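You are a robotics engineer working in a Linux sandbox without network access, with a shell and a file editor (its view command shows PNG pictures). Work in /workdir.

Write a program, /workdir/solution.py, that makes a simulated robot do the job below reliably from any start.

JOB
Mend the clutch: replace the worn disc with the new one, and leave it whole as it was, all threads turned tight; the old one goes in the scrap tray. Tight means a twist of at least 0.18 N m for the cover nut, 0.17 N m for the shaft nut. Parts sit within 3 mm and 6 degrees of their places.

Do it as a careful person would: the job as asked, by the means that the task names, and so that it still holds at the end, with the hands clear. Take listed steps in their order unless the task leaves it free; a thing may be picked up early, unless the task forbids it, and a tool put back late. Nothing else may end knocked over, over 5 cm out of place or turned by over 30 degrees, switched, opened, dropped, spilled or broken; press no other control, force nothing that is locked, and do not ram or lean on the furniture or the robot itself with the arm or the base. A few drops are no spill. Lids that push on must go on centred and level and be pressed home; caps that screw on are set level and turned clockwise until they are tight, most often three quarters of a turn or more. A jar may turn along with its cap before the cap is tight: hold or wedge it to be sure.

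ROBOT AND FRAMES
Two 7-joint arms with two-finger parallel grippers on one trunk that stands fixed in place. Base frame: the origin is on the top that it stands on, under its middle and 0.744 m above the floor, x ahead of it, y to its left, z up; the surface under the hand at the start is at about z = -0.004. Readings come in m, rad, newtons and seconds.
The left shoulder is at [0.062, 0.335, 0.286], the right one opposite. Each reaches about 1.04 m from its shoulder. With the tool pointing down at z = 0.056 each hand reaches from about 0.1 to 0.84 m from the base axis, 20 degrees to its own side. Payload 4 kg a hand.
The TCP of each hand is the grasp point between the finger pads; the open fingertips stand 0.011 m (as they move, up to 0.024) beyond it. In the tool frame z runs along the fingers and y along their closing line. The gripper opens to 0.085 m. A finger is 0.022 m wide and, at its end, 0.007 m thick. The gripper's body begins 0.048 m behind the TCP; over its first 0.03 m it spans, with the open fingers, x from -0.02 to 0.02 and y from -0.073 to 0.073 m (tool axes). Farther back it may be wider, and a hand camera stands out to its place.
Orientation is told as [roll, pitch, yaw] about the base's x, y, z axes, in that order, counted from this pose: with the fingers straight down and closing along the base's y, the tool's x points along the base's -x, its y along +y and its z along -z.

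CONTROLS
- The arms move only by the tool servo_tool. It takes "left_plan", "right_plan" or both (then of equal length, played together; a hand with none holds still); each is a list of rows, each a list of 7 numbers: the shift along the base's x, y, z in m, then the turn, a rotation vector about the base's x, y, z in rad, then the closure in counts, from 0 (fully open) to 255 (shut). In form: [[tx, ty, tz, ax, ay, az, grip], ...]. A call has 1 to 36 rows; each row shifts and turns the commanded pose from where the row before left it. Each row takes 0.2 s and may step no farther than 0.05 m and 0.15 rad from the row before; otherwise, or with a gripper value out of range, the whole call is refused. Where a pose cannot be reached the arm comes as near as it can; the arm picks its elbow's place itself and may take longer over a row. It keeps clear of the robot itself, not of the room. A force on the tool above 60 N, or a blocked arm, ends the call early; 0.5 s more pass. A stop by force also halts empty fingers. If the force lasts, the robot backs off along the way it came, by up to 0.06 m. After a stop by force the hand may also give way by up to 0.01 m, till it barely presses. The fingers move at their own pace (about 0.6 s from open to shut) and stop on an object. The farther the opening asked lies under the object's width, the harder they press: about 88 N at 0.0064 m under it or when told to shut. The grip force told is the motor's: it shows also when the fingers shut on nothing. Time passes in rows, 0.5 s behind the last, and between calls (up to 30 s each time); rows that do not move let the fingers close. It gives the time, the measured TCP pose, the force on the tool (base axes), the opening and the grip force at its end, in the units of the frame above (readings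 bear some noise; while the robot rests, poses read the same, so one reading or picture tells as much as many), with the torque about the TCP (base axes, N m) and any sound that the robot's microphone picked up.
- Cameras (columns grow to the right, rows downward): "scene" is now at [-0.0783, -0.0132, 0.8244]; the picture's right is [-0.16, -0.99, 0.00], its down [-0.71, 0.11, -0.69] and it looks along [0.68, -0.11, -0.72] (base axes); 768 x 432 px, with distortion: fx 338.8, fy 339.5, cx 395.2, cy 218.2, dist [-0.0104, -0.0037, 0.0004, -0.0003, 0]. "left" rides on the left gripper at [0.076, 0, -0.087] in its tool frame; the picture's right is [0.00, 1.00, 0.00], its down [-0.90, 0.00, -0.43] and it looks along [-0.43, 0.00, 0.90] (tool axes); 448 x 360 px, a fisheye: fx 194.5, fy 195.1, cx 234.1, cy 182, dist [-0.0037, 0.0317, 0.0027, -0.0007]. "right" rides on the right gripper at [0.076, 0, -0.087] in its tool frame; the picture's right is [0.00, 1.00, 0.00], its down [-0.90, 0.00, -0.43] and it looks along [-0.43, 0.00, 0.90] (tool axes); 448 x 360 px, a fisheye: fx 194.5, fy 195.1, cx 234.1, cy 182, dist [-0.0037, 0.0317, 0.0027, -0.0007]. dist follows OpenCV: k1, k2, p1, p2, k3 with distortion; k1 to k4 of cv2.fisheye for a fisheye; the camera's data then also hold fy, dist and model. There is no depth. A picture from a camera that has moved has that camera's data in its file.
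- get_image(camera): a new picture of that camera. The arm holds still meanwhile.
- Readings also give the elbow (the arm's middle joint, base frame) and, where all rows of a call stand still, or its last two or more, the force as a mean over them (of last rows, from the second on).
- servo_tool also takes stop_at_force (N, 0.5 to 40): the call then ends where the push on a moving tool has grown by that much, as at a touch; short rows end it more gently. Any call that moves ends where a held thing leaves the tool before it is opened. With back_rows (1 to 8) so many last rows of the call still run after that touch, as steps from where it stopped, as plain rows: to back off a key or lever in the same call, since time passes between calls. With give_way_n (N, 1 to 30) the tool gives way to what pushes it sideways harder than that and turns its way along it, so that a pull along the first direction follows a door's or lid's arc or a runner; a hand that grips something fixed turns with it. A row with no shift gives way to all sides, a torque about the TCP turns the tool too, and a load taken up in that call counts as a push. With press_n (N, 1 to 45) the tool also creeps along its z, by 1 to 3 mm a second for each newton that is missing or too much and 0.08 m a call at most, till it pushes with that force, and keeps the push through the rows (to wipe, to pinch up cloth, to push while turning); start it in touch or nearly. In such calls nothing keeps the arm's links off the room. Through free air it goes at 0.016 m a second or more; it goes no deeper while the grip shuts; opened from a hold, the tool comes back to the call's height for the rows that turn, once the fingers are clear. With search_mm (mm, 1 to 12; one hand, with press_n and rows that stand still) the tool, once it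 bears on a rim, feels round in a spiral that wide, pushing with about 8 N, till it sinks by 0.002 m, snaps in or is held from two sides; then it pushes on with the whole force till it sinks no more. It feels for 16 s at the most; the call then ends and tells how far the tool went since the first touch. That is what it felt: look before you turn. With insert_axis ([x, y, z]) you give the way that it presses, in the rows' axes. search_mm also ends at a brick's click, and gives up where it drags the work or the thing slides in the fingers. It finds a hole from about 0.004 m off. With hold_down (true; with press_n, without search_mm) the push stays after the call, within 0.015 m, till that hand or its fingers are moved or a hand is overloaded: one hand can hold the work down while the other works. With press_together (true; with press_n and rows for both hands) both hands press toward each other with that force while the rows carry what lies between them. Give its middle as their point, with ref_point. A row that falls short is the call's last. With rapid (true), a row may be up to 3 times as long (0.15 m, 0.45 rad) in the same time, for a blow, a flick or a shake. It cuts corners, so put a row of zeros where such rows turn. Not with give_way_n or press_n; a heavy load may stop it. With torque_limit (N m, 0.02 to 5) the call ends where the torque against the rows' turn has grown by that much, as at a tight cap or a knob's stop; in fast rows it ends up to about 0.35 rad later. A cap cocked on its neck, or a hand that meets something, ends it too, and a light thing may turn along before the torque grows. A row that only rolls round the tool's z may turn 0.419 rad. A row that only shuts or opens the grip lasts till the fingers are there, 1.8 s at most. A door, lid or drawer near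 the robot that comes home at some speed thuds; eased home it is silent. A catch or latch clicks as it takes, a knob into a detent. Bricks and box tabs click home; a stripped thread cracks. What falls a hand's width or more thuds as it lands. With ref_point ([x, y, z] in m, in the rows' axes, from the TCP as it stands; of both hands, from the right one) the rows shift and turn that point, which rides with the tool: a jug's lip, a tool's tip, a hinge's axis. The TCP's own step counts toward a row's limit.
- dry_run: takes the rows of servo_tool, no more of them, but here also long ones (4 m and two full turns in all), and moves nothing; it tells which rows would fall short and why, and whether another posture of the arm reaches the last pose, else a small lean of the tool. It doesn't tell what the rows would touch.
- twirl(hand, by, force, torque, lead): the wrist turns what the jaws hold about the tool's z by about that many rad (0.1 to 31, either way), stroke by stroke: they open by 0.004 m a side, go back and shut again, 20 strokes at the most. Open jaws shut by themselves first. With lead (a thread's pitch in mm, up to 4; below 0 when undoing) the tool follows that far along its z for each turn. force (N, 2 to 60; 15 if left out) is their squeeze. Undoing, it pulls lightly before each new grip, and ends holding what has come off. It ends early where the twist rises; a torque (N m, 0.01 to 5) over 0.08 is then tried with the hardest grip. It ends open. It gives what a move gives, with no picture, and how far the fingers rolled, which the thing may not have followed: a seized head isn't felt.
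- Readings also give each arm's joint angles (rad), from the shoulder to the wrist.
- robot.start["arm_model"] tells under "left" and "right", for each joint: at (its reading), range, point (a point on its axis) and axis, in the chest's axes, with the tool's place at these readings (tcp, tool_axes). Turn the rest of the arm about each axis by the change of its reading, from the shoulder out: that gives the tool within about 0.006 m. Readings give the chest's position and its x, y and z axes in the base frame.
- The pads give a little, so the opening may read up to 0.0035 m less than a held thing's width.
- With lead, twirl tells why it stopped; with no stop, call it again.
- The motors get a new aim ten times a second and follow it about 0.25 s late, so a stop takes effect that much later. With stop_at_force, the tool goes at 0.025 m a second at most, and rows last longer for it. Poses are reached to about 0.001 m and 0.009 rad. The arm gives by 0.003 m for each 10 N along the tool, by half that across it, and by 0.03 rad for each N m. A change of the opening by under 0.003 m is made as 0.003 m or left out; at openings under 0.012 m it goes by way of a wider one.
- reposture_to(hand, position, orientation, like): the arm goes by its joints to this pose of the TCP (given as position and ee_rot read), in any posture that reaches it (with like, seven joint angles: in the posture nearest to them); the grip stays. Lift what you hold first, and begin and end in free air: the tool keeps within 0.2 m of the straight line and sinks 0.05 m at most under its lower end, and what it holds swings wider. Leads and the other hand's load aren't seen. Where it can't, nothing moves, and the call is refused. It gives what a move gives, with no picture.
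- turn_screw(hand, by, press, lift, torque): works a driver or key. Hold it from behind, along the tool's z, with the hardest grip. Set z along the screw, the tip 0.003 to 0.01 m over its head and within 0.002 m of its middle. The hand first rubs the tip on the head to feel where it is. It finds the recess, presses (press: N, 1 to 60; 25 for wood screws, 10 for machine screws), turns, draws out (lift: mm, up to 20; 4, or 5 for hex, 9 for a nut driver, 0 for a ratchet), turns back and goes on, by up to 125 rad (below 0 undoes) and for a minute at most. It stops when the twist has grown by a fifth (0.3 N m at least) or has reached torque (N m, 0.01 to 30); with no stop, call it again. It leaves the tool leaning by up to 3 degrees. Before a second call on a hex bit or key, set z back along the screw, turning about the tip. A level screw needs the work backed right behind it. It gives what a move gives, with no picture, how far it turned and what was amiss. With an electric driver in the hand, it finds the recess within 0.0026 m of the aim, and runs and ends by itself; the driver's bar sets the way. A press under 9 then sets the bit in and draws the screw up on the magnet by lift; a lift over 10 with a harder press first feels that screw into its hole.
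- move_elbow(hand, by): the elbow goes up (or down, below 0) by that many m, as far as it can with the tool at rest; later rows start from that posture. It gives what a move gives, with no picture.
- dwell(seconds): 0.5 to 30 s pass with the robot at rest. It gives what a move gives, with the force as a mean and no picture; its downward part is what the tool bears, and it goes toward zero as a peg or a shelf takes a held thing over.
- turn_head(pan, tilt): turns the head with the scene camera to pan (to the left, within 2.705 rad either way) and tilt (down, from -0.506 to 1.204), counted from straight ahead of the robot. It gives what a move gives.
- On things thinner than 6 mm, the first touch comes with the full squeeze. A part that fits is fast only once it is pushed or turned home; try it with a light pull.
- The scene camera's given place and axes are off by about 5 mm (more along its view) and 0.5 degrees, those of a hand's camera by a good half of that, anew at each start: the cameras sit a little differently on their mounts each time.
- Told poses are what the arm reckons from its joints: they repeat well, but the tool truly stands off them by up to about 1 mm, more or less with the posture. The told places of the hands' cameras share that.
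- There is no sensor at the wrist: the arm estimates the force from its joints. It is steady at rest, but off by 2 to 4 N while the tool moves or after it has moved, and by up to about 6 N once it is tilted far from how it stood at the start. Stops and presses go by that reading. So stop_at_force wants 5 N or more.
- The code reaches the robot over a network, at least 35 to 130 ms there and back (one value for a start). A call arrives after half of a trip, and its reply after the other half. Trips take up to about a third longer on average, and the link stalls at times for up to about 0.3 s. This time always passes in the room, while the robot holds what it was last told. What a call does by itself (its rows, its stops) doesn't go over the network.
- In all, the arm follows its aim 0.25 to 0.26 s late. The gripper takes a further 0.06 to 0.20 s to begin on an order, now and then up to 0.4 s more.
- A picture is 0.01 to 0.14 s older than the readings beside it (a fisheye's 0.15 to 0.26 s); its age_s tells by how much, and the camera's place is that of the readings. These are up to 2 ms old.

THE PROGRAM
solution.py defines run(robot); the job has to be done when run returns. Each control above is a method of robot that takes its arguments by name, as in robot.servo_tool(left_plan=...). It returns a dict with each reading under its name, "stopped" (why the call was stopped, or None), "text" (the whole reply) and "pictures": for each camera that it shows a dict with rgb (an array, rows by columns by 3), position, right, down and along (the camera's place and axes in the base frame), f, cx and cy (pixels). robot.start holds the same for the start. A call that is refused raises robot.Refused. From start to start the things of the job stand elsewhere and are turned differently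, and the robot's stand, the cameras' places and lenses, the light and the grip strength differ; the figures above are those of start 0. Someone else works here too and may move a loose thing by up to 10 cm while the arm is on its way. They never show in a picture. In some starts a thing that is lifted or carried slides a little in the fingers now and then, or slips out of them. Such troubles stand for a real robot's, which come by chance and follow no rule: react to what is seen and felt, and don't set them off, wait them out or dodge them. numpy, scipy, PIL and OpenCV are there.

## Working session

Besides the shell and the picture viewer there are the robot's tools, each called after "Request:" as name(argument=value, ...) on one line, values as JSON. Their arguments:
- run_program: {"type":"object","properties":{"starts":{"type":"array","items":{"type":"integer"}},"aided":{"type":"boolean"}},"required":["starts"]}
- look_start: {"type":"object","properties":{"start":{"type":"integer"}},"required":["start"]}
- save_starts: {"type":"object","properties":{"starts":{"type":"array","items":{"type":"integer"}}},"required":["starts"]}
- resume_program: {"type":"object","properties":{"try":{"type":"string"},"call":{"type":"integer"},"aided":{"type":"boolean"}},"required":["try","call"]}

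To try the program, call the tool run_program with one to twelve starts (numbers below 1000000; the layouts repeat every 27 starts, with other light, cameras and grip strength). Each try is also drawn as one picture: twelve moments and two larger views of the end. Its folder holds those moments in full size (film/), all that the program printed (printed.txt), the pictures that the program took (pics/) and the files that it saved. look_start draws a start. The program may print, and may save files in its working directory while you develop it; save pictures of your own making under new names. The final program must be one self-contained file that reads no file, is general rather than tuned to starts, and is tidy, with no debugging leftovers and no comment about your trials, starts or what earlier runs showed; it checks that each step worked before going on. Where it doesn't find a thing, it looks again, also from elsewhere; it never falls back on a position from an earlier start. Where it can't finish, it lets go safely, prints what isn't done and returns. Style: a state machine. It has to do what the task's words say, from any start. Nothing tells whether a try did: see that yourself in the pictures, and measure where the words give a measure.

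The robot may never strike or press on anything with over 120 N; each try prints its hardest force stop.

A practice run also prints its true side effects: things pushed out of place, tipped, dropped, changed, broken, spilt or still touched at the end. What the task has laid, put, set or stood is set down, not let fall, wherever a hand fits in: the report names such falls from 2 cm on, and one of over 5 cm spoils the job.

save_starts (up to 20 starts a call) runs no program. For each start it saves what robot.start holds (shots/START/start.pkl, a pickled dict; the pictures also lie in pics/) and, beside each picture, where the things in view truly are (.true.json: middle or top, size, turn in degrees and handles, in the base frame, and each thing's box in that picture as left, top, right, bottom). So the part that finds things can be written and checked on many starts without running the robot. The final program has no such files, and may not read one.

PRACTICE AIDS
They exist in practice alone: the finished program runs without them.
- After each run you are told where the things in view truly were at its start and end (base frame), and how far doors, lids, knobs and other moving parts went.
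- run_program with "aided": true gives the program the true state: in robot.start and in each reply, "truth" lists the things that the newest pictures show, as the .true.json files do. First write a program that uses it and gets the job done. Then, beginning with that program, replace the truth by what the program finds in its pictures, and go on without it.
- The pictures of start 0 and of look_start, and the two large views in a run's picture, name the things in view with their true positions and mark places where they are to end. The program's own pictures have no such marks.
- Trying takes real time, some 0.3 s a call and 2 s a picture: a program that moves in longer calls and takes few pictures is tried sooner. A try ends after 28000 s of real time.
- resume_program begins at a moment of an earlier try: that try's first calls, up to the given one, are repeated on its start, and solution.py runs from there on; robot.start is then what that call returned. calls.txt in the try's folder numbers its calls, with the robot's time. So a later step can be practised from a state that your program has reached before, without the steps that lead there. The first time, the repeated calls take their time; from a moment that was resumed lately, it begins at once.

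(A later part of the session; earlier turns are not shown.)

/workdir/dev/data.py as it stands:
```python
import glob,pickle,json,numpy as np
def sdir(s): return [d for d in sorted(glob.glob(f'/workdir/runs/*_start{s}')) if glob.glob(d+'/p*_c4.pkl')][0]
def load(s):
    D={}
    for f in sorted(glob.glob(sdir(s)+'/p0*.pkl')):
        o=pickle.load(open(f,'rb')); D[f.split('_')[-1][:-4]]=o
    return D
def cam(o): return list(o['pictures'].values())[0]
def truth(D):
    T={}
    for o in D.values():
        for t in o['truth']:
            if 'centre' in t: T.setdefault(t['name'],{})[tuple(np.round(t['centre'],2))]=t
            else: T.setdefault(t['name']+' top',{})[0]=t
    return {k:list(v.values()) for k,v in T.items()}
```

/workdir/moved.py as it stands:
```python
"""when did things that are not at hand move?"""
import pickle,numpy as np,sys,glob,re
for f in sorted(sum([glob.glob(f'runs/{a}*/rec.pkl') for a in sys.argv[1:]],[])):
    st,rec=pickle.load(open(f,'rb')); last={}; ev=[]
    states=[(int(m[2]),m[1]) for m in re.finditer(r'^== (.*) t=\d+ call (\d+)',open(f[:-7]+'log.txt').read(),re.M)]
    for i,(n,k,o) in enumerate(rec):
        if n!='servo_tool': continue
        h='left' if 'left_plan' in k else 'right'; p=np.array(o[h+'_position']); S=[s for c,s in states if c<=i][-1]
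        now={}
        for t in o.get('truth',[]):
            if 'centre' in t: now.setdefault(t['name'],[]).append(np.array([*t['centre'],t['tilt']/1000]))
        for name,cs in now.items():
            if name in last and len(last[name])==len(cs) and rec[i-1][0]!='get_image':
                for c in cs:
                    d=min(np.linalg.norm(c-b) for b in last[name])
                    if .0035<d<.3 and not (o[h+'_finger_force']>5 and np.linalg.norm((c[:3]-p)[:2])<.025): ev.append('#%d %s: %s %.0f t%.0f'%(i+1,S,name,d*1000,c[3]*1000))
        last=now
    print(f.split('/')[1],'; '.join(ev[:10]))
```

```bash
cd /workdir && cat build.sh ed.py lg.sh dev/hook.py; ls; ls runs | tail -20; cat ds.py
```

```text
#!/bin/bash
cd /workdir; cat src/[a-f]_*.py > core.py
if [ "$1" = final ]; then cp core.py solution.py; else cat core.py dev/hook.py > solution.py; fi
python3 -m py_compile solution.py && wc -l solution.py
def sub(f,old,new,n=1):
    f='src/'+{'a':'a_head','b':'b_vision','c':'c_room','d':'d_arm','e':'e_parts','f':'f_job'}[f]+'.py' if len(f)==1 else f
    s=open(f).read(); assert s.count(old)>=1,(f,old); open(f,'w').write(s.replace(old,new) if n==0 else s.replace(old,new,n))
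def between(f,a,b,new):
    f='src/'+{'a':'a_head','b':'b_vision','c':'c_room','d':'d_arm','e':'e_parts','f':'f_job'}[f]+'.py' if len(f)==1 else f
    s=open(f).read(); i=s.index(a); j=s.index(b,i) if b else len(s); open(f,'w').write(s[:i]+new+s[j:])
#!/bin/bash
# lg.sh run start [from-pattern] [n]: brief log, or the lines after a pattern
f=$(ls -d runs/*$1_start$2 | tail -1)/log.txt
if [ -z "$3" ]; then grep -E '^(==|!!|Trace|[A-Za-z]*Error|  File)' $f | grep -v '^== deliver' | sed 's/^== //; s/ t=/ /; s/ call / #/' | tr '\n' ';' | cut -c1-3500; echo
else grep -m${5:-1} -A${4:-30} -E "$3" $f | tail -n $((${4:-30}+1)) | sed "s/{'stopped.*//" | cut -c1-200; fi


# ======== development hook ========
import builtins as _b, pickle as _pk, time as _time, traceback as _tb
_log = open('log.txt', 'w'); _rec = []; _J = [None]; _T = {}
np.set_printoptions(suppress=True, linewidth=200)
def _w(*a): _b.print(*a, file=_log, flush=True)
def print(*a): _w('!!', *a); _b.print(*a)
def _mm(v): return '[' + ' '.join('%.1f' % (1000 * x) for x in np.ravel(v)) + ']'
def _truth(name, near=None):
    ts = [t for t in _T.get('now', []) if t['name'] == name and 'centre' in t]
    if not ts: return ''
    t = min(ts, key=lambda t: apart(t['centre'], near)) if near is not None else ts[0]
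    return 'T%s y%s t%s' % ('[%.0f %.0f %.0f]' % tuple(1000 * x for x in [*t['centre'][:2], t['foot_top_z'][0]]), int(t['yaw']), t.get('tilt'))
_NAMES = {'pulley': 'belt pulley', 'spacer': 'spacer collar', 'cover': 'clutch cover', 'spring': 'clutch spring'}
class _Robot:
    def __init__(s, r): s.r = r; s.start = r.start; s.Refused = r.Refused; s.n = 0; s.t = 0; s.pics = 0; s.tr = ''
    def __getattr__(s, name):
        def call(**k):
            s.n += 1
            try: o = getattr(s.r, name)(**k)
            except s.r.Refused as e: _w('#%d REFUSED' % s.n, name, e); raise
            if o.get('truth'): _T['now'] = o['truth']
            _rec.append((name, k, {a: ({c: {x: cv2.imencode('.png', y)[1] if x == 'rgb' else y for x, y in p.items()} for c, p in b.items()} if a == 'pictures' else b) for a, b in o.items()}))
            J = _J[0]
            if name == 'get_image':
                s.pics += 1; _w('#%d pic %d %s' % (s.n, s.pics, k['camera'])); return o
            s.t = o['time_s']
            h = 'left' if 'left_plan' in k else 'right' if 'right_plan' in k else k.get('hand')
            if h:
                plan = np.array(k.get(h + '_plan', [[0] * 7])); opt = ' '.join('%s=%s' % (a[:6], b) for a, b in k.items() if 'plan' not in a and name == 'servo_tool')
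                tr = _truth(_NAMES.get(J.part.name, J.part.name), o[h + '_position']) if J and J.part else ''
                ex = {a: b for a, b in o.items() if not a.startswith(('left', 'right', 'chest', 'head', 'stopped')) and a not in ('text', 'truth', 'pictures', 'time_s', 'stopped') and b}
                d = plan[:, :3].sum(0); d = _mm(d) if abs(d[:2]).max() > 5e-4 else 'z%.1f' % (1000 * d[2]) if abs(d[2]) > 1e-4 else ''
                _w(' '.join(('#%d %s %s %s %s> %s F%.0f,%.0f,%.0f Tz%.2f w%.1f g%.0f %s %s %s' % (s.n, h[0], d, 'r%.2f' % plan[:, 5].sum() if abs(plan[:, 5].sum()) > .004 else '', opt, _mm(o[h + '_position']), *o[h + '_force'], o[h + '_torque'][2], o[h + '_opening'] * 1000, o[h + '_finger_force'], tr if tr != s.tr else '', (o['stopped'] or '').replace(' (%s hand)' % h, '').replace('the force on the tool changed by as much as was asked', 'TOUCH').split('; the commanded')[0][:150], ex or '')).split())); s.tr = tr
            return o
        return call
def _state(f):
    def g(self):
        _w('== %s %s t=%.0f call %d' % (f.__name__, self.part.name if self.part else '', self.robot.t, self.robot.n))
        r = f(self)
        if f.__name__ == 'survey': _w('  found', _mm(self.axis), _mm(self.new_disc.place), _mm(self.tray), self.tray_side)
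        if f.__name__ == 'measure': _w('  size %.3f' % self.size, _mm(self.axis), _mm(self.worker.camera_error), [_mm(p.home[:2]) for p in self.cover_nuts])
        return r
    g.__name__ = f.__name__
    return g
for _n in 'survey measure take_off pick_up deliver park scrap fit retake tighten search recover finish give_up'.split() + list(globals().get('_MORE', [])):
    if hasattr(Job, _n): setattr(Job, _n, _state(getattr(Job, _n)))
def _show(owner, name, fmt):
    f = getattr(owner, name) if owner else globals()[name]
    def g(*a, **k):
        r = f(*a, **k); _w('  ..', name, fmt(r, a)); return r
    setattr(owner, name, g) if owner else globals().__setitem__(name, g)
_show(Job, 'seen_in_hand', lambda r, a: _mm(r) + ' offset ' + _mm(a[0].offset))
_show(Job, 'centre_on', lambda r, a: _mm(r[:3]) + ' from ' + _mm(a[2][:3]))
_show(Job, 'stroke', lambda r, a: '%.2f' % r)
_show(Job, 'find', lambda r, a: _mm(r))
_show(Job, 'roll_range', lambda r, a: np.round(r, 1))
_show(Job, 'route', lambda r, a: (r[0][0].side, r[0][1], None if r[1] is None else _mm(r[1])))
_show(Job, 'parking_spot', lambda r, a: (a[1].name, _mm(r[:2])))
_show(None, 'match_rings', lambda r, a: _mm(r[0]) + ' %.2f' % r[1])
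_show(None, 'adjust', lambda r, a: _mm(r[0]) + ' %.2f' % r[2])
_show(None, 'fit_tray', lambda r, a: r)
_show(None, 'find_ear_holes', lambda r, a: '%.2f deg off' % np.degrees(r - a[2]))
_run = run
def run(robot):
    r = _Robot(robot); _J[0] = J = Job(r)
    try: J.run()
    except Exception: _w(_tb.format_exc()); raise
    finally: _pk.dump((dict(robot.start, pictures=None), _rec), open('rec.pkl', 'wb'))
__pycache__
all.sh
build.sh
clr.py
core.py
dev
ds.py
ed.py
lg.sh
lst.py
mock.py
mont.py
moved.py
pics
runs
shots
slide.py
solution.py
src
start0
t1.py
t2.py
t3.py
t4.py
t5.py
t6.py
truth.pkl
v
011_start26
012_start0
012_start1
012_start3
012_start4
013_start0
013_start1
013_start3
014_start0
014_start1
014_start7
015_start0
015_start7
015_start9
016_start0
016_start12
016_start2
016_start25
016_start3
016_start7
"""views with truth from recorded runs"""
import pickle,glob,re,sys
exec(open('/workdir/core.py').read())
NAMES={'pulley':'belt pulley','spacer':'spacer collar','cover':'clutch cover','spring':'clutch spring'}
def shots(*pats,want=lambda state,name:True):
    for f in sorted(sum([glob.glob(f'/workdir/runs/{a}/rec.pkl' if '_' in a else f'/workdir/runs/{a}_*/rec.pkl') for a in pats],[])):
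        st,rec=pickle.load(open(f,'rb')); log=open(f[:-7]+'log.txt').read()
        states=[(int(m[3]),m[1],m[2]) for m in re.finditer(r'^== (\w+) (.*) t=\d+ call (\d+)',log,re.M)]
        sizes=re.findall(r'size ([\d.]+) \[(.*?)\] \[(.*?)\]',log)
        if not sizes: continue
        size=float(sizes[-1][0]); axis,err=(np.array(x.split(),float)/1000 for x in sizes[-1][1:]); green={}; pend=[]; last=st; worker=None
        for i,(n,k,o) in enumerate(rec):
            if n!='get_image': last=o; continue
            c=k['camera']; _,S,name=[s for s in states if s[0]<=i][-1]
            if S=='measure': worker=c
            if S!='survey' and not want(S,name): continue
            p=dict(o['pictures'][c]); p['rgb']=cv2.imdecode(p['rgb'],1); v=View(p); v.cam=c
            if c!='scene':
                v.tcp=np.array(last[c+'_position']); v.opening=last[c+'_opening']; v.mount(Rotation.from_euler('xyz',last[c+'_ee_rot']).as_matrix()@DOWN,err if c==worker else np.zeros(6)); v.hide_fingers(v.tcp,v.opening)
            v.run=f.split('/')[-2]; v.call=i+1; v.state=S; v.name=name; v.size=size; v.axis=axis; v.truth=[t for t in o.get('truth',[]) if 'centre' in t]
            if S=='survey': pend.append(v); continue
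            if not green:
                green={c:bench_tone([w for w in pend if w.cam==c]) for c in('scene','left','right')}
                for w in pend:
                    if want('survey',''): w.name_colours(green[w.cam]); yield w
            v.green=green[c]; v.name_colours(green[c]); yield v
def true_of(v,name=None):
    ts=[t for t in v.truth if t['name']==NAMES.get(name or v.name,name or v.name)]
    return min(ts,key=lambda t:apart(t['centre'],v.tcp)) if ts else None
def crop(v,p,half,px=150,im=None):
    u=v.project(np.array(p,float)); h=half*v.lens['f']/np.linalg.norm(p-v.origin); k=px/2/h
    return cv2.warpAffine(v.lens['rgb'][...,::-1] if im is None else im,np.array([[k,0,px/2-k*u[0]],[0,k,px/2-k*u[1]]]),(px,px),flags=cv2.INTER_CUBIC)
def sheet(ims,cols,f='/workdir/v/a.png'):
    ims=ims+[ims[0]*0]*(-len(ims)%cols); cv2.imwrite(f,np.vstack([np.hstack(ims[i:i+cols]) for i in range(0,len(ims),cols)]))
```

```bash
cd /workdir; cat mock.py | wc -l; cat all.sh; for s in 0 7 2 3 12 25; do echo "--- $s"; bash lg.sh 016 $s; done
```

```text
98
./build.sh >/dev/null; (python3 mock.py $(seq 0 13) > /tmp/a.txt 2>&1 & python3 mock.py $(seq 14 26) > /tmp/b.txt 2>&1; wait) ; cat /tmp/a.txt /tmp/b.txt | uniq -c | cut -c6-260
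--- 0
survey  0 #0;measure  69 #46;take_off shaft nut 108 #69;park shaft nut 222 #124;take_off pulley 235 #132;park pulley 247 #142;take_off spacer 257 #150;park spacer 268 #160;take_off cover nut 280 #168;park cover nut 398 #227;take_off cover nut 415 #235;park cover nut 532 #293;take_off cover 544 #301;park cover 560 #310;take_off spring 570 #318;park spring 585 #328;take_off worn disc 595 #336;scrap worn disc 608 #345;pick_up new disc 623 #355;fit new disc 634 #367;pick_up spring 648 #377;fit spring 661 #389;pick_up cover 674 #399;fit cover 698 #417;pick_up cover nut 712 #427;fit cover nut 734 #444;tighten cover nut 753 #457;!! tighten cover nut: it does not get tight;recover cover nut 832 #506;tighten cover nut 835 #509;!! tighten cover nut: it does not get tight;recover cover nut 933 #566;tighten cover nut 936 #569;pick_up cover nut 999 #607;fit cover nut 1022 #624;tighten cover nut 1043 #638;pick_up spacer 1150 #685;fit spacer 1175 #703;pick_up pulley 1186 #713;fit pulley 1208 #731;pick_up shaft nut 1218 #741;fit shaft nut 1241 #759;tighten shaft nut 1261 #773;!! tighten shaft nut: it does not get tight;recover shaft nut 1341 #822;tighten shaft nut 1345 #825;finish shaft nut 1429 #867;!! The new disc is in, the nuts are tight and the worn disc lies in the scrap tray.;

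--- 7
survey  0 #0;measure  72 #46;take_off shaft nut 121 #76;park shaft nut 254 #138;take_off pulley 270 #146;park pulley 284 #156;take_off spacer 298 #164;park spacer 315 #174;take_off cover nut 332 #182;park cover nut 474 #269;take_off cover nut 486 #277;park cover nut 670 #398;take_off cover 684 #406;park cover 701 #416;take_off spring 715 #424;park spring 732 #434;take_off worn disc 749 #442;scrap worn disc 770 #452;pick_up new disc 786 #462;fit new disc 797 #474;pick_up spring 819 #484;fit spring 841 #497;pick_up cover 861 #507;fit cover 887 #525;pick_up cover nut 903 #535;fit cover nut 930 #553;tighten cover nut 950 #567;!! tighten cover nut: it does not get tight;recover cover nut 1063 #637;tighten cover nut 1066 #640;pick_up cover nut 1151 #695;fit cover nut 1174 #712;tighten cover nut 1191 #726;pick_up spacer 1330 #803;fit spacer 1360 #821;pick_up pulley 1380 #831;fit pulley 1408 #849;pick_up shaft nut 1423 #859;fit shaft nut 1450 #877;tighten shaft nut 1473 #891;finish shaft nut 1591 #943;!! The new disc is in, the nuts are tight and the worn disc lies in the scrap tray.;

--- 2
survey  0 #0;measure  67 #46;take_off shaft nut 108 #69;park shaft nut 220 #124;take_off pulley 234 #132;park pulley 245 #142;take_off spacer 256 #150;park spacer 270 #160;take_off cover nut 280 #168;park cover nut 390 #220;take_off cover nut 406 #228;park cover nut 494 #272;take_off cover 509 #280;park cover 523 #289;take_off spring 533 #297;park spring 548 #307;take_off worn disc 559 #315;scrap worn disc 574 #324;pick_up new disc 586 #334;!! pick_up new disc: the fingers met something on the way down;recover new disc 614 #344;!! recover new disc: the left arm could not go on;recover new disc 616 #346;pick_up new disc 619 #349;park new disc 631 #361;pick_up new disc 651 #369;fit new disc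 679 #384;pick_up spring 699 #394;!! pick_up spring: it is not where it was;recover spring 704 #399;search spring 708 #402;!! search spring: it is nowhere to be seen;recover spring 728 #423;search spring 731 #426;!! search spring: it is nowhere to be seen;recover spring 748 #447;search spring 752 #450;!! search spring: it is nowhere to be seen;recover spring 769 #471;search spring 772 #474;!! search spring: it is nowhere to be seen;recover spring 790 #495;search spring 793 #498;!! search spring: it is nowhere to be seen;recover spring 812 #519;search spring 815 #522;!! search spring: it is nowhere to be seen;recover spring 834 #543;search spring 837 #546;!! search spring: it is nowhere to be seen;recover spring 854 #567;search spring 858 #570;!! search spring: it is nowhere to be seen;give_up spring 877 #591;!! Not done: spring is not fitted; cover is not fitted; cover nut is not fitted; cover nut is not fitted; spacer is not fitted; pulley is not fitted; shaft nut is not fitted;

--- 3
survey  0 #0;measure  70 #46;take_off shaft nut 109 #69;park shaft nut 208 #117;take_off pulley 219 #125;park pulley 231 #135;take_off spacer 241 #143;park spacer 255 #153;take_off cover nut 264 #161;park cover nut 407 #227;take_off cover nut 420 #235;park cover nut 561 #301;take_off cover 574 #309;park cover 590 #319;take_off spring 599 #327;park spring 614 #337;take_off worn disc 624 #345;scrap worn disc 641 #355;pick_up new disc 652 #365;park new disc 679 #379;pick_up new disc 696 #387;fit new disc 726 #402;pick_up spring 756 #414;!! pick_up spring: it is not where it was;recover spring 762 #419;search spring 764 #422;!! search spring: it is nowhere to be seen;recover spring 783 #443;search spring 786 #446;!! search spring: it is nowhere to be seen;recover spring 804 #467;search spring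 808 #470;!! search spring: it is nowhere to be seen;recover spring 825 #491;search spring 828 #494;!! search spring: it is nowhere to be seen;recover spring 847 #515;search spring 850 #518;!! search spring: it is nowhere to be seen;recover spring 867 #539;search spring 870 #542;!! search spring: it is nowhere to be seen;recover spring 889 #563;search spring 892 #566;!! search spring: it is nowhere to be seen;recover spring 909 #587;search spring 913 #590;!! search spring: it is nowhere to be seen;give_up spring 930 #611;!! Not done: spring is not fitted; cover is not fitted; cover nut is not fitted; cover nut is not fitted; spacer is not fitted; pulley is not fitted; shaft nut is not fitted;

--- 12
survey  0 #0;measure  71 #46;take_off shaft nut 114 #69;park shaft nut 248 #131;take_off pulley 262 #139;park pulley 274 #149;take_off spacer 284 #157;park spacer 298 #167;take_off cover nut 309 #175;park cover nut 433 #234;take_off cover nut 447 #242;park cover nut 572 #300;take_off cover 587 #308;park cover 607 #318;take_off spring 617 #326;park spring 634 #336;take_off worn disc 645 #344;scrap worn disc 660 #353;pick_up new disc 671 #363;park new disc 699 #377;pick_up new disc 715 #385;park new disc 748 #400;pick_up new disc 766 #408;fit new disc 779 #420;pick_up spring 802 #432;fit spring 815 #444;pick_up cover 829 #454;fit cover 852 #472;pick_up cover nut 866 #482;fit cover nut 895 #500;tighten cover nut 922 #514;pick_up cover nut 1049 #566;!! pick_up cover nut: the fingers met something on the way down;recover cover nut 1058 #574;pick_up cover nut 1061 #577;pick_up cover nut 1064 #581;!! pick_up cover nut: the fingers did not find it;recover cover nut 1077 #592;pick_up cover nut 1080 #595;!! pick_up cover nut: the fingers met something on the way down;recover cover nut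 1093 #604;pick_up cover nut 1096 #607;!! pick_up cover nut: the fingers met something on the way down;recover cover nut 1103 #614;pick_up cover nut 1105 #617;!! pick_up cover nut: the fingers met something on the way down;recover cover nut 1114 #625;pick_up cover nut 1117 #628;!! pick_up cover nut: the fingers met something on the way down;recover cover nut 1124 #635;pick_up cover nut 1126 #638;!! pick_up cover nut: the fingers met something on the way down;recover cover nut 1134 #645;pick_up cover nut 1136 #648;!! pick_up cover nut: the fingers met something on the way down;recover cover nut 1145 #656;pick_up cover nut 1148 #659;!! pick_up cover nut: the fingers met something on the way down;give_up cover nut 1154 #666;!! Not done: cover nut is not fitted; spacer is not fitted; pulley is not fitted; shaft nut is not fitted;

--- 25
survey  0 #0;measure  71 #46;measure  106 #69;take_off shaft nut 161 #100;park shaft nut 259 #148;take_off pulley 274 #156;park pulley 290 #166;take_off spacer 300 #174;park spacer 316 #184;take_off cover nut 329 #192;park cover nut 505 #286;take_off cover nut 522 #294;park cover nut 684 #388;take_off cover 698 #396;park cover 716 #406;take_off spring 731 #414;park spring 751 #424;take_off worn disc 762 #432;!! take_off worn disc: the fingers did not find it;recover worn disc 772 #439;take_off worn disc 776 #442;!! take_off worn disc: the fingers did not find it;recover worn disc 781 #447;take_off worn disc 785 #450;!! take_off worn disc: the fingers did not find it;recover worn disc 790 #455;take_off worn disc 794 #458;!! take_off worn disc: the fingers did not find it;recover worn disc 799 #463;take_off worn disc 804 #466;!! take_off worn disc: the fingers did not find it;recover worn disc 810 #471;take_off worn disc 814 #474;!! take_off worn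 disc: the fingers did not find it;recover worn disc 819 #479;take_off worn disc 822 #482;!! take_off worn disc: the fingers did not find it;recover worn disc 828 #487;take_off worn disc 831 #490;!! take_off worn disc: the fingers did not find it;recover worn disc 836 #495;take_off worn disc 840 #498;!! take_off worn disc: the fingers did not find it;give_up worn disc 845 #503;!! Not done: worn disc is not scrapped; new disc is not fitted; spring is not fitted; cover is not fitted; cover nut is not fitted; cover nut is not fitted; spacer is not fitted; pulley is not fitted; shaft nut is not fitted;
```

```bash
cd /workdir && ls runs/016_start0 runs/016_start0/film 2>/dev/null | head -40; du -sh runs/016_start0; df -h /workdir | tail -1; cat mock.py
```

```text
runs/016_start0:
calls.txt
film
film.png
log.txt
pics
printed.txt
rec.pkl
solution.py

runs/016_start0/film:
00_0s.png
01_52s.png
02_89s.png
03_144s.png
04_241s.png
05_335s.png
06_529s.png
07_689s.png
08_852s.png
09_1049s.png
10_1228s.png
11_1436s.png
30M	runs/016_start0
/dev/vda        252G  2.0G   80G   3% /
"""offline dry run of the whole job on the survey dataset, checked against the true things"""
import sys,os,time,pickle,traceback; sys.path.insert(0,'dev')
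from data import load,cam
exec(open('core.py').read())
TT=pickle.load(open('truth.pkl','rb'))
src=open('t5.py').read(); exec(src[src.index('def Rof'):src.index('DISC=')])
class Refused(Exception): pass
class R:
    Refused=Refused
    def __init__(s):
        s.st={}; s.t=0
        for h,y in(('left',.1),('right',-.35)): s.st.update({h+'_position':[.45,y,.37],h+'_ee_rot':[0,0,0],h+'_opening':.085,h+'_finger_force':0,h+'_torque':[0,0,0],h+'_force':[0,0,0],h+'_elbow':[0,0,.7],h+'_joint angles':[0]*7})
        s.st['stopped']=None; s.start=dict(s.st); s.touch=None
    def servo_tool(s,**k):
        h='left' if 'left_plan' in k else 'right'; P=np.array(k[h+'_plan']); assert 1<=len(P)<=36
        p=np.array(s.st[h+'_position']); Q=Rotation.from_euler('xyz',s.st[h+'_ee_rot']); s.st['stopped']=None
        for r in P:
            assert np.linalg.norm(r[:3])<=.05,r
            z=Q.as_matrix()[:,2]; assert np.linalg.norm(r[3:6])<=(.419 if np.linalg.norm(np.cross(z,r[3:6]))<2e-3 else .15),r
            p=p+r[:3]; Q=Rotation.from_rotvec(r[3:6])*Q
            if 'stop_at_force' in k and s.touch is not None and p[2]<s.touch: p[2]=s.touch; s.st['stopped']='touch'; break
        s.t+=.5+.2*len(P)
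        s.st[h+'_position']=p.tolist(); s.st[h+'_ee_rot']=Q.as_euler('xyz').tolist()
        w=.085*(1-P[-1,6]/255); part=s.J.part; g=part is not None and w<part.width
        s.st[h+'_opening']=part.width if g else w; s.st[h+'_finger_force']=50*g; s.st[h+'_torque']=[0,0,.5*g]
        arm=s.J.arms[h=='right']
        return dict(s.st)
    def reposture_to(s,hand,position,orientation,like):
        s.st[hand+'_position']=position; s.st[hand+'_ee_rot']=orientation; return dict(s.st)
    def move_elbow(s,hand,by): return dict(s.st)
def main(s,verbose):
    T=TT[s]; r=R(); J=r.J=Job(r); G=globals()
    cache=f'/tmp/room{s}.pkl'
    if not os.path.exists(cache):
        room=Room()
        for k,v in views_of(s).items():
            if k[0]!='c': room.carve(v)
        pickle.dump((np.packbits(room.solid),room.taped),open(cache,'wb'))
    sol=J.room.solid; bits,J.room.taped=pickle.load(open(cache,'rb')); sol[:]=np.unpackbits(bits)[:sol.size].reshape(sol.shape)
    z0=T['new disc'][0]['foot_top_z'][0]; ax=np.array([*T['shaft nut'][0]['centre'][:2],z0]); size=apart(*[t['centre'] for t in T['cover nut']][:2])/.16
    disc=np.array([*T['new disc'][0]['centre'][:2],z0]); tray=np.array([*T['scrap tray top'][0]['top'][:2],z0])
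    LP=np.vstack([leaf(t) for t in T['leaflet']])
    small=[t for k,v in T.items() for t in v if 'centre' in t and k not in('leaflet','new disc','clutch cover','belt pulley','cover nut','shaft nut','scrap tray','square mast') and max(t['size'][:2])<.12]
    from scipy.spatial import cKDTree; tree=cKDTree(LP); worst={}; cur=['']; log=[]; SP=[]
    def survey():
        for a in J.arms: a.open(FULL_OPEN); a.unfold(J.rest_pose(a))
        J.axis,J.new_disc.place,J.tray=ax.copy(),disc.copy(),tray.copy(); J.tray_side=T['scrap tray'][0]['size'][0] if 'scrap tray' in T else .15
        for p,rad in((ax,.11),(disc,.065),(tray,.11)): J.room.explain(p,rad)
        J.worker=min(J.arms,key=lambda a:apart(a.shoulder,ax)); r.touch=z0+PULLEY_TOP*size+finger_tip(.042); return J.measure
    J.survey=survey; J.room.carve=lambda v:None; J.look=lambda a:None
    tops=np.array([ax+NUT_TOP*size*UP]+[[*t['centre'][:2],z0+COVER_NUT_TOP*size] for t in T['cover nut'][:2]])
    G.update(match_rings=lambda *a,**k:(ax,1),adjust=lambda v,p,f,re:(tops[:len(p)],np.zeros(6),.1),find_studs=lambda *a:tops[1:],fit_tray=lambda *a:(tray,.15),find_ears=lambda *a:J.stud_angle,find_ear_holes=lambda v,p,a,s:a)
    J.seen_in_hand=lambda *v:J.offset; J.find=lambda p,*a:p.place
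    J.comes_free=lambda:cur[0].startswith('take_off')
    sd=J.set_down
    def set_down(pose,*a):
        r.touch=pose[2]; sd(pose,*a); r.touch=None; p=J.part; SP.append((pose,p.extent))
        d=min([apart(t['centre'],pose)-max(t['size'][:2])/2 for t in small]+[9]); dl=apart(LP[LP[:,2]<.08],pose).min()
        log.append('%s%s%.1f@%.2f,%.2f'%(p.name[:8],J.arm.side[0].upper(),pose[4],*pose[:2])+('(!%.0f)'%(1000*(min(d,dl)-p.extent)) if min(d,dl)-p.extent<.015 else ''))
    J.set_down=set_down
    def check(arm,poses):
        c,rad,ok=arm.balls(poses); g=(tree.query(c)[0]-rad).min()
        if not ok.all(): g=-1
        worst[cur[0]]=min(worst.get(cur[0],9),g)
        if verbose and g<.012:
            gg=(tree.query(c)[0]-rad); i,b=np.unravel_index(gg.argmin(),gg.shape); print('   ',arm.side,'true %.0f map %.0f'%(1000*g,1000*(J.room.gap(c)-rad)[i,b]),'row',i,'of',len(poses),'ball',b,c[i,b].round(3),poses[i].round(2))
    fo,cr=Arm.follow,Arm.creep
    def follow(a,poses): check(a,poses); return fo(a,poses)
    def creep(a,h,force=7.,**k): x=cr(a,h,force,**k); check(a,a.pose[None]); return x
    Arm.follow,Arm.creep=follow,creep
    t0=time.process_time(); st=J.survey; n=0
    try:
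        while st and n<200:
            n+=1; cur[0]=st.__name__+' '+(J.part.name if J.part else '')
            if st.__name__=='choose': r.touch=None
            if verbose and st.__name__ not in('choose','deliver'): print(cur[0],int(r.t))
            try: st=st()
            except Trouble as e: st=J.after(st,e)
    finally: Arm.follow,Arm.creep=fo,cr
    if 'M' in os.environ:
        room=J.room; im=cv2.applyColorMap((room.top/.3*255).astype('uint8'),cv2.COLORMAP_JET); im[room.top==0]=(90,90,90); im[room.bare>0]=(0,0,0); im[(room.bare>0)&(room.top>0)]=(255,0,255)
        K=4; im=cv2.resize(im,None,fx=K,fy=K,interpolation=0); px=lambda p:tuple(int(c*K+K/2) for c in room.cells(np.array([p[0],p[1],0]))[1::-1])
        sp=level_grid(J.axis,.6,.7,.02).reshape(-1,3); sp=sp[room.free_radius(sp)>.035]
        for q in J.parts: q.spot0,q.spot=q.spot,None
        c=J.best_pose(J.parts[3],(J.worker,0.),sp)[1]
        for p,x in zip(sp,c):
            if x<.2: cv2.circle(im,px(p),1,(0,255,0) if x<.005 else (0,255,255) if x<.02 else (0,0,255),-1)
        for p in LP[LP[:,2]>LP[:,2].max()-.005]: cv2.circle(im,px(p),1,(255,255,255))
        for t in small: cv2.circle(im,px(t['centre']),int(max(t['size'][:2])*50*K),(200,200,100))
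        for p,rad in [(ax,.09),(disc,.045),(tray,.075)]: cv2.circle(im,px(p),int(rad*100*K),(255,255,255))
        for p,rad in SP: cv2.circle(im,px(p),int(rad*100*K),(255,100,255),2)
        cv2.imwrite(f'v/m{s}.png',im[::-1,::-1][20:-50])
    bad={k:int(1000*v) for k,v in worst.items() if v<.015}
    print(s,J.worker.side,'cpu %.0f'%(time.process_time()-t0),'min %.0f'%(1000*min(worst.values())),bad,' '.join(log) if verbose or 'L' in os.environ else [l for l in log if '!' in l or 'disc' in l or 'dis' in l])
import builtins
def print(*a):
    if not a[0].__class__==str or not a[0].startswith('The new'): builtins.print(*a)
for s in (map(int,sys.argv[1:]) if len(sys.argv)>1 else range(27)): main(s,'V' in os.environ)
```

```bash
cd /workdir && for s in 0 7 12; do echo "--- $s"; awk '/^== tighten/{printf "\n%s: ", $3" "$4} /\.\. stroke/{printf "%s ", $3}' runs/016_start$s/log.txt; echo; done; bash lg.sh 016 0 '^== fit cover nut' 62
```

```text
--- 0

cover nut: 0.30 0.07 0.18 -0.02 -0.03 0.02 -0.03 -0.18 -0.03 0.00 -0.06 
cover nut: -0.27 0.17 -0.03 -0.16 0.02 0.07 0.00 -0.01 0.11 -0.07 0.03 0.04 
cover nut: 0.44 0.51 0.19 0.32 0.36 0.37 0.52 
cover nut: 0.04 0.14 -0.07 -0.04 -0.01 0.63 0.21 0.61 0.46 
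shaft nut: 0.21 0.00 -0.11 0.17 -0.03 -0.04 -0.04 -0.11 -0.03 0.06 0.00 
shaft nut: -0.11 -0.05 0.01 0.51 0.35 0.47 0.60 
--- 7

cover nut: -0.03 0.02 -0.23 -0.06 0.18 -0.02 -0.03 -0.08 0.00 -0.01 -0.02 0.01 0.00 0.01 0.00 
cover nut: 0.00 -0.01 -0.01 0.04 0.00 0.12 0.77 0.58 0.48 0.57 
cover nut: 0.06 0.02 -0.02 -0.06 0.00 0.06 -0.02 -0.06 -0.01 0.08 0.11 0.62 0.64 0.59 0.65 
shaft nut: -0.02 -0.04 -0.04 -0.10 -0.02 -0.02 0.78 0.79 0.98 0.78 
--- 12

cover nut: 0.03 0.02 -0.01 0.11 -0.05 -0.04 0.23 0.34 0.47 0.49 
== fit cover nut t=734 call 444
#445 r z125.3 > [606.4 -515.1 175.9] F2,-2,-2 Tz0.09 w23.5 g69 T[606 -516 142] y109 t0
#446 r [36.3 126.3 -0.3] r-0.65 > [643.3 -389.1 175.1] F1,-2,-1 Tz0.20 w23.5 g68 T[643 -390 141] y72 t0
#447 r > [643.1 -389.0 174.6] F2,-1,-0 Tz0.20 w23.5 g68
#448 pic 38 right
  .. seen_in_hand [-0.5 0.1 34.4] offset [-0.5 -0.1 34.4]
#449 r z-78.6 > [643.6 -388.5 96.2] F2,-4,-2 Tz0.20 w23.5 g68 T[643 -389 62] y72 t0
#450 r z-22.3 stop_a=7.0> [643.6 -389.1 86.4] F2,-2,-0 Tz-0.06 w23.5 g69 T[643 -390 53] y72 t0 stopped in row 4: TOUCH
  .. roll_range [-2.9  2.9]
#451 r z1.0 > [643.6 -389.1 86.4] F3,-2,-3 Tz-0.07 w23.5 g68
#452 r r2.90 > [644.0 -389.3 87.8] F4,0,-1 Tz-0.45 w24.0 g70 T[643 -390 53] y74 t0
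#453 r z-7.1 stop_a=7.0> [643.9 -389.4 87.8] F2,-1,1 Tz-0.18 w24.0 g70 stopped in row 2: TOUCH
#454 r z-1.5 > [643.9 -389.3 87.8] F1,-1,3 Tz-0.34 w24.0 g71
#455 r z-0.9 r-5.80 > [644.2 -389.2 86.9] F3,-1,3 Tz0.17 w24.0 g70 T[643 -390 52] y104 t0
#456 r z4.5 > [644.1 -389.2 86.9] F5,-0,-2 Tz0.20 w24.0 g70
#457 r z-4.5 > [644.1 -389.2 86.9] F4,-1,3 Tz0.19 w24.0 g69
== tighten cover nut t=753 call 457
  .. roll_range [-2.9  2.9]
#458 r > [643.0 -389.3 84.6] F3,0,0 Tz0.14 w33.2 g0
#459 r r5.80 > [643.5 -389.1 84.8] F2,-1,-1 Tz0.12 w33.2 g0
#460 r [-0.6 0.1 -3.3] > [643.4 -388.9 81.0] F3,-2,0 Tz0.13 w33.2 g0
#461 r > [643.4 -389.1 81.3] F2,-1,0 Tz0.08 w23.5 g40
#462 r z-0.9 r-5.80 > [643.7 -389.2 80.4] F4,-4,-0 Tz0.18 w23.5 g40 T[643 -390 51] y131 t0
#463 r > [642.9 -389.4 79.9] F2,-1,-0 Tz-0.12 w33.2 g0 T[643 -390 51] y132 t0
  .. stroke 0.30
#464 r r3.30 > [643.4 -389.5 80.4] F3,-1,-2 Tz-0.03 w33.2 g0
#465 r z1.5 > [643.2 -389.1 81.1] F3,-1,-2 Tz0.07 w33.2 g0
#466 r > [643.1 -388.8 81.3] F3,-2,-2 Tz0.13 w24.0 g42
#467 r z-0.1 r-0.80 > [643.1 -389.0 81.1] F2,-2,-1 Tz0.08 w24.0 g42 T[643 -390 51] y86 t0
#468 r > [643.1 -389.0 81.2] F2,-1,-0 Tz0.01 w33.2 g0
  .. stroke 0.07
#469 r z0.6 > [643.0 -388.9 82.2] F3,-0,-0 Tz0.07 w33.2 g0
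#470 r > [643.0 -389.0 82.3] F3,-1,-1 Tz0.07 w24.0 g68
#471 r z-0.1 r-0.80 > [642.8 -389.2 82.2] F3,-2,1 Tz0.08 w24.0 g68 T[643 -390 51] y41 t0
#472 r > [642.8 -388.5 82.3] F2,-2,1 Tz-0.10 w33.2 g0
  .. stroke 0.18
#473 r > [642.8 -388.6 82.1] F2,-2,1 Tz-0.12 w33.2 g0
#474 r > [642.6 -388.7 82.3] F2,-2,1 Tz-0.17 w24.0 g68
#475 r z-0.1 r-0.80 > [642.8 -388.8 82.1] F2,-2,-1 Tz-0.14 w24.0 g68 T[643 -390 51] y-4 t0
#476 r > [642.8 -388.8 82.1] F2,-2,-1 Tz-0.12 w33.2 g0
  .. stroke -0.02
#477 r z0.1 > [642.8 -388.8 82.0] F2,-2,-1 Tz-0.13 w33.2 g0
#478 r > [642.8 -388.8 82.1] F2,-2,-1 Tz-0.15 w24.0 g68
#479 r z-0.1 r-0.80 > [642.8 -389.0 82.0] F1,-0,1 Tz0.01 w24.0 g68 T[643 -390 50] y-50 t0
#480 r > [642.9 -389.0 82.0] F1,-0,1 Tz0.04 w33.2 g0
  .. stroke -0.03
#481 r r3.20 > [642.8 -389.0 82.4] F3,-1,0 Tz0.18 w33.2 g0
#482 r z0.2 > [642.6 -388.5 81.9] F3,-0,-0 Tz0.08 w33.2 g0
#483 r > [642.7 -388.7 82.2] F2,-1,0 Tz0.03 w24.0 g68
#484 r z-0.1 r-0.80 > [642.7 -388.7 82.0] F1,-3,0 Tz0.08 w24.0 g68 T[643 -390 50] y-96 t0
#485 r > [642.8 -388.7 82.0] F1,-2,0 Tz0.06 w33.2 g0
  .. stroke 0.02
#486 r z0.2 > [642.9 -388.9 83.1] F1,-1,1 Tz0.07 w33.2 g0
#487 r > [642.9 -388.9 83.2] F1,-1,3 Tz0.04 w24.0 g68
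#488 r z-0.1 r-0.80 > [642.9 -389.0 83.0] F2,-2,0 Tz0.02 w24.0 g68 T[643 -390 50] y-141 t0
#489 r > [642.9 -389.0 83.0] F2,-2,1 Tz0.05 w33.2 g0
  .. stroke -0.03
#490 r z-0.4 > [642.8 -388.9 81.8] F2,-0,-0 Tz-0.07 w33.2 g0
#491 r > [642.9 -388.9 81.9] F2,-0,-1 Tz-0.10 w24.0 g68
#492 r z-0.1 r-0.80 > [642.8 -388.9 81.7] F4,0,-0 Tz0.00 w24.0 g68 T[643 -390 50] y173 t0
#493 r > [643.1 -388.9 82.2] F2,-1,-2 Tz0.18 w33.2 g0
  .. stroke -0.18
#494 r z0.3 > [643.0 -388.9 82.1] F2,-1,-2 Tz0.17 w33.2 g0
```

```bash
cd /workdir && cat clr.py | head -30; sed -n '/^def Rof/,/^DISC=/p' t5.py; bash lg.sh 016 2 '^== pick_up new disc' 36; python3 slide.py 016; python3 moved.py 016
```

```text
"""true clearance to leaflets at the ends of calls, with the real elbow"""
import pickle,glob,sys,re
exec(open('/workdir/core.py').read())
src=open('t5.py').read(); exec(src[src.index('def leaf'):src.index('DISC=')])
from scipy.spatial import cKDTree
for f in sorted(sum([glob.glob(f'runs/{a}*/rec.pkl') for a in sys.argv[1:]],[])):
    st,rec=pickle.load(open(f,'rb')); L={}
    states=[(int(m[2]),m[1]) for m in re.finditer(r'^== (.*) t=\d+ call (\d+)',open(f[:-7]+'log.txt').read(),re.M)]
    for n,k,o in rec:
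        for t in o.get('truth',[]):
            if t['name']=='leaflet': L[tuple(t['centre'])]=t
    if not L: continue
    tree=cKDTree(np.vstack([leaf(t) for t in L.values()])); W={}; sw=(0,0)
    for i,(n,k,o) in enumerate(rec):
        if n!='servo_tool': continue
        h='left' if 'left_plan' in k else 'right'; p=np.array(o[h+'_position']); A=Rotation.from_euler('xyz',o[h+'_ee_rot']).as_matrix()@DOWN
        e=np.array(o[h+'_elbow']); w=p-WRIST_TO_TCP*A[:,2]; s=SHOULDERS[h]
        c=np.vstack([[s+t*(e-s) for t in(.55,.7,.85,1)],[e+t*(w-e) for t in np.arange(1,8)/8],p+HAND_BALLS[:,:3]@A.T]); r=np.concatenate([[.048]*4,np.linspace(.047,.04,7),HAND_BALLS[:,3]])
        g=tree.query(c)[0]-r; S=[x for cc,x in states if cc<=i][-1]
        if g.min()<W.get(S,(9,))[0]: W[S]=(g.min(),i+1,g.argmin())
    print(f.split('/')[1],len(L),'leaflets;','; '.join('%s %.0f #%d b%d'%(S,1000*v[0],v[1],v[2]) for S,v in sorted(W.items(),key=lambda x:x[1])[:3]))
def Rof(rpy): return Rotation.from_euler('xyz',rpy).as_matrix()@np.diag([-1.,1,-1])
def views_of(s):
    D=load(s); V={}; 
    for k,o in D.items():
        name=list(o['pictures'])[0]; v=V[k]=View(cam(o)); v.name=name
        if name!='scene':
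            p=o['pose']; v.tcp=np.array(p[name+'_position']); v.R=Rof(p[name+'_ee_rot']); v.mount(v.R,np.zeros(6)); v.hide_fingers(v.tcp,p[name+'_opening'])
    for name in('scene','left','right'):
        g=bench_tone([v for k,v in V.items() if v.name==name and k[0]!='c'])
        for v in V.values():
            if v.name==name: v.name_colours(g)
    return V
def leaf(t):
    a=np.radians(t['yaw']); ex=np.array([np.cos(a),np.sin(a),0]); ey=np.array([-np.sin(a),np.cos(a),0]); w,d,h=t['size']
    c=np.array([*t['centre'][:2],t['foot_top_z'][0]])
    u,v=np.meshgrid(np.linspace(-.5,.5,45),np.linspace(0,1,16))
    return (c+u[...,None]*w*ex+(-.5+.8*v[...,None])*d*ey+v[...,None]*h*np.array([0,0,1])).reshape(-1,3)
DISC=[("amber",.7,.024,.042,.005),("amber",-1,.054,.066,.005),("bench",-1,0,.042,.005),("bench",.5,.054,.066,0.0)]
== pick_up new disc t=586 call 334
  .. route ('left', 0.85, '[237.6 396.0 -6.8]')
#335 r [-76.3 -37.5 358.5] > [699.9 26.5 420.4] F0,1,-1 Tz0.00 w40.1 g0 T[969 155 -7] y-82 t0
#336 r [-485.8 -753.4 -0.2] r-1.97 > [213.1 -725.8 420.3] F1,-0,-0 Tz0.01 w40.1 g0
#337 l > [214.4 725.9 420.2] F-1,0,0 Tz-0.37 w85.1 g0
#338 l [665.8 -555.2 -0.1] r-1.92 > [880.0 170.9 419.4] F-1,2,-2 Tz-0.25 w85.1 g0
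#339 l [73.8 -1.2 -339.9] > [954.4 169.3 81.2] F-0,3,-3 Tz-0.17 w85.1 g0
#340 l > [953.6 169.5 80.9] F-0,2,-1 Tz-0.27 w85.1 g0
#341 pic 27 left
  .. match_rings [973.0 150.0 -6.8] 0.95
  .. find [970.1 155.2 -6.8]
#342 l > [953.6 169.5 80.9] F0,1,-1 Tz-0.28 w46.4 g0
#343 l [5.0 -4.6 -38.5] > [958.4 164.1 42.2] F-1,4,-3 Tz-0.33 w46.4 g0
#344 l z-17.2 stop_a=7.0> [961.6 165.1 34.7] F-1,3,-2 Tz-0.28 w46.4 g0
!! pick_up new disc: the fingers met something on the way down
== recover new disc t=614 call 344
#345 l > [961.9 165.6 33.9] F-1,3,-2 Tz-0.29 w38.4 g0
#346 l z30.0 > [957.6 165.4 51.5] F-1,3,-4 Tz-0.13 w38.4 g0
!! recover new disc: the left arm could not go on
== recover new disc t=616 call 346
#347 l > [958.9 164.5 54.8] F-1,2,-2 Tz-0.12 w38.4 g0
#348 l z30.0 > [959.2 165.1 85.2] F-1,1,-2 Tz-0.22 w38.4 g0
#349 l z-1.9 > [958.3 164.9 82.3] F-0,2,-1 Tz-0.28 w38.4 g0
== pick_up new disc t=619 call 349
  .. route ('left', 0.75, '[237.6 416.0 -6.8]')
#350 l > [958.4 165.1 83.0] F-1,2,-2 Tz-0.12 w85.1 g0
#351 l [0.3 -4.2 -0.4] r0.26 > [958.9 160.7 82.5] F1,2,-1 Tz-0.43 w85.1 g0
#352 l z-1.3 > [959.0 161.0 81.4] F-0,2,-2 Tz-0.34 w85.1 g0
#353 l > [959.0 161.1 81.4] F-0,2,-2 Tz-0.34 w85.1 g0
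#354 pic 28 left
  .. match_rings [974.1 151.2 -6.8] 0.93
  .. find [969.6 155.0 -6.8]
#355 l > [958.9 161.0 81.4] F-0,2,-2 Tz-0.34 w46.4 g0
#356 l [-0.7 -0.2 -38.2] > [957.8 160.6 42.9] F-2,2,-2 Tz0.06 w46.4 g0
#357 l z-17.2 stop_a=7.0> [958.1 160.6 25.8] F-1,1,-2 Tz-0.21 w46.4 g0
#358 l > [957.9 160.5 25.5] F-1,1,-2 Tz-0.36 w29.6 g80
#359 l > [958.0 160.7 25.5] F-1,0,-2 Tz-0.16 w29.6 g80
016_start0 #347 worn disc d[-2.2  0.9  4.6] tilt 0->1; #633 cover nut d[-2.5 -1.4  1.2] tilt 0->0
016_start12 
016_start2 
016_start25 
016_start3 
016_start7 
016_start0 
016_start12 #175 park spacer: belt pulley 63 t0; #240 park cover nut: cover nut 188 t180; #590 pick_up cover nut: belt pulley 9 t0
016_start2 
016_start25 
016_start3 #164 take_off cover nut: tension nut 57 t0; #233 park cover nut: cover nut 10 t11
016_start7 #870 pick_up shaft nut: eyelet bar 36 t0; #871 pick_up shaft nut: eyelet bar 4 t0; #872 pick_up shaft nut: eyelet bar 7 t0
```

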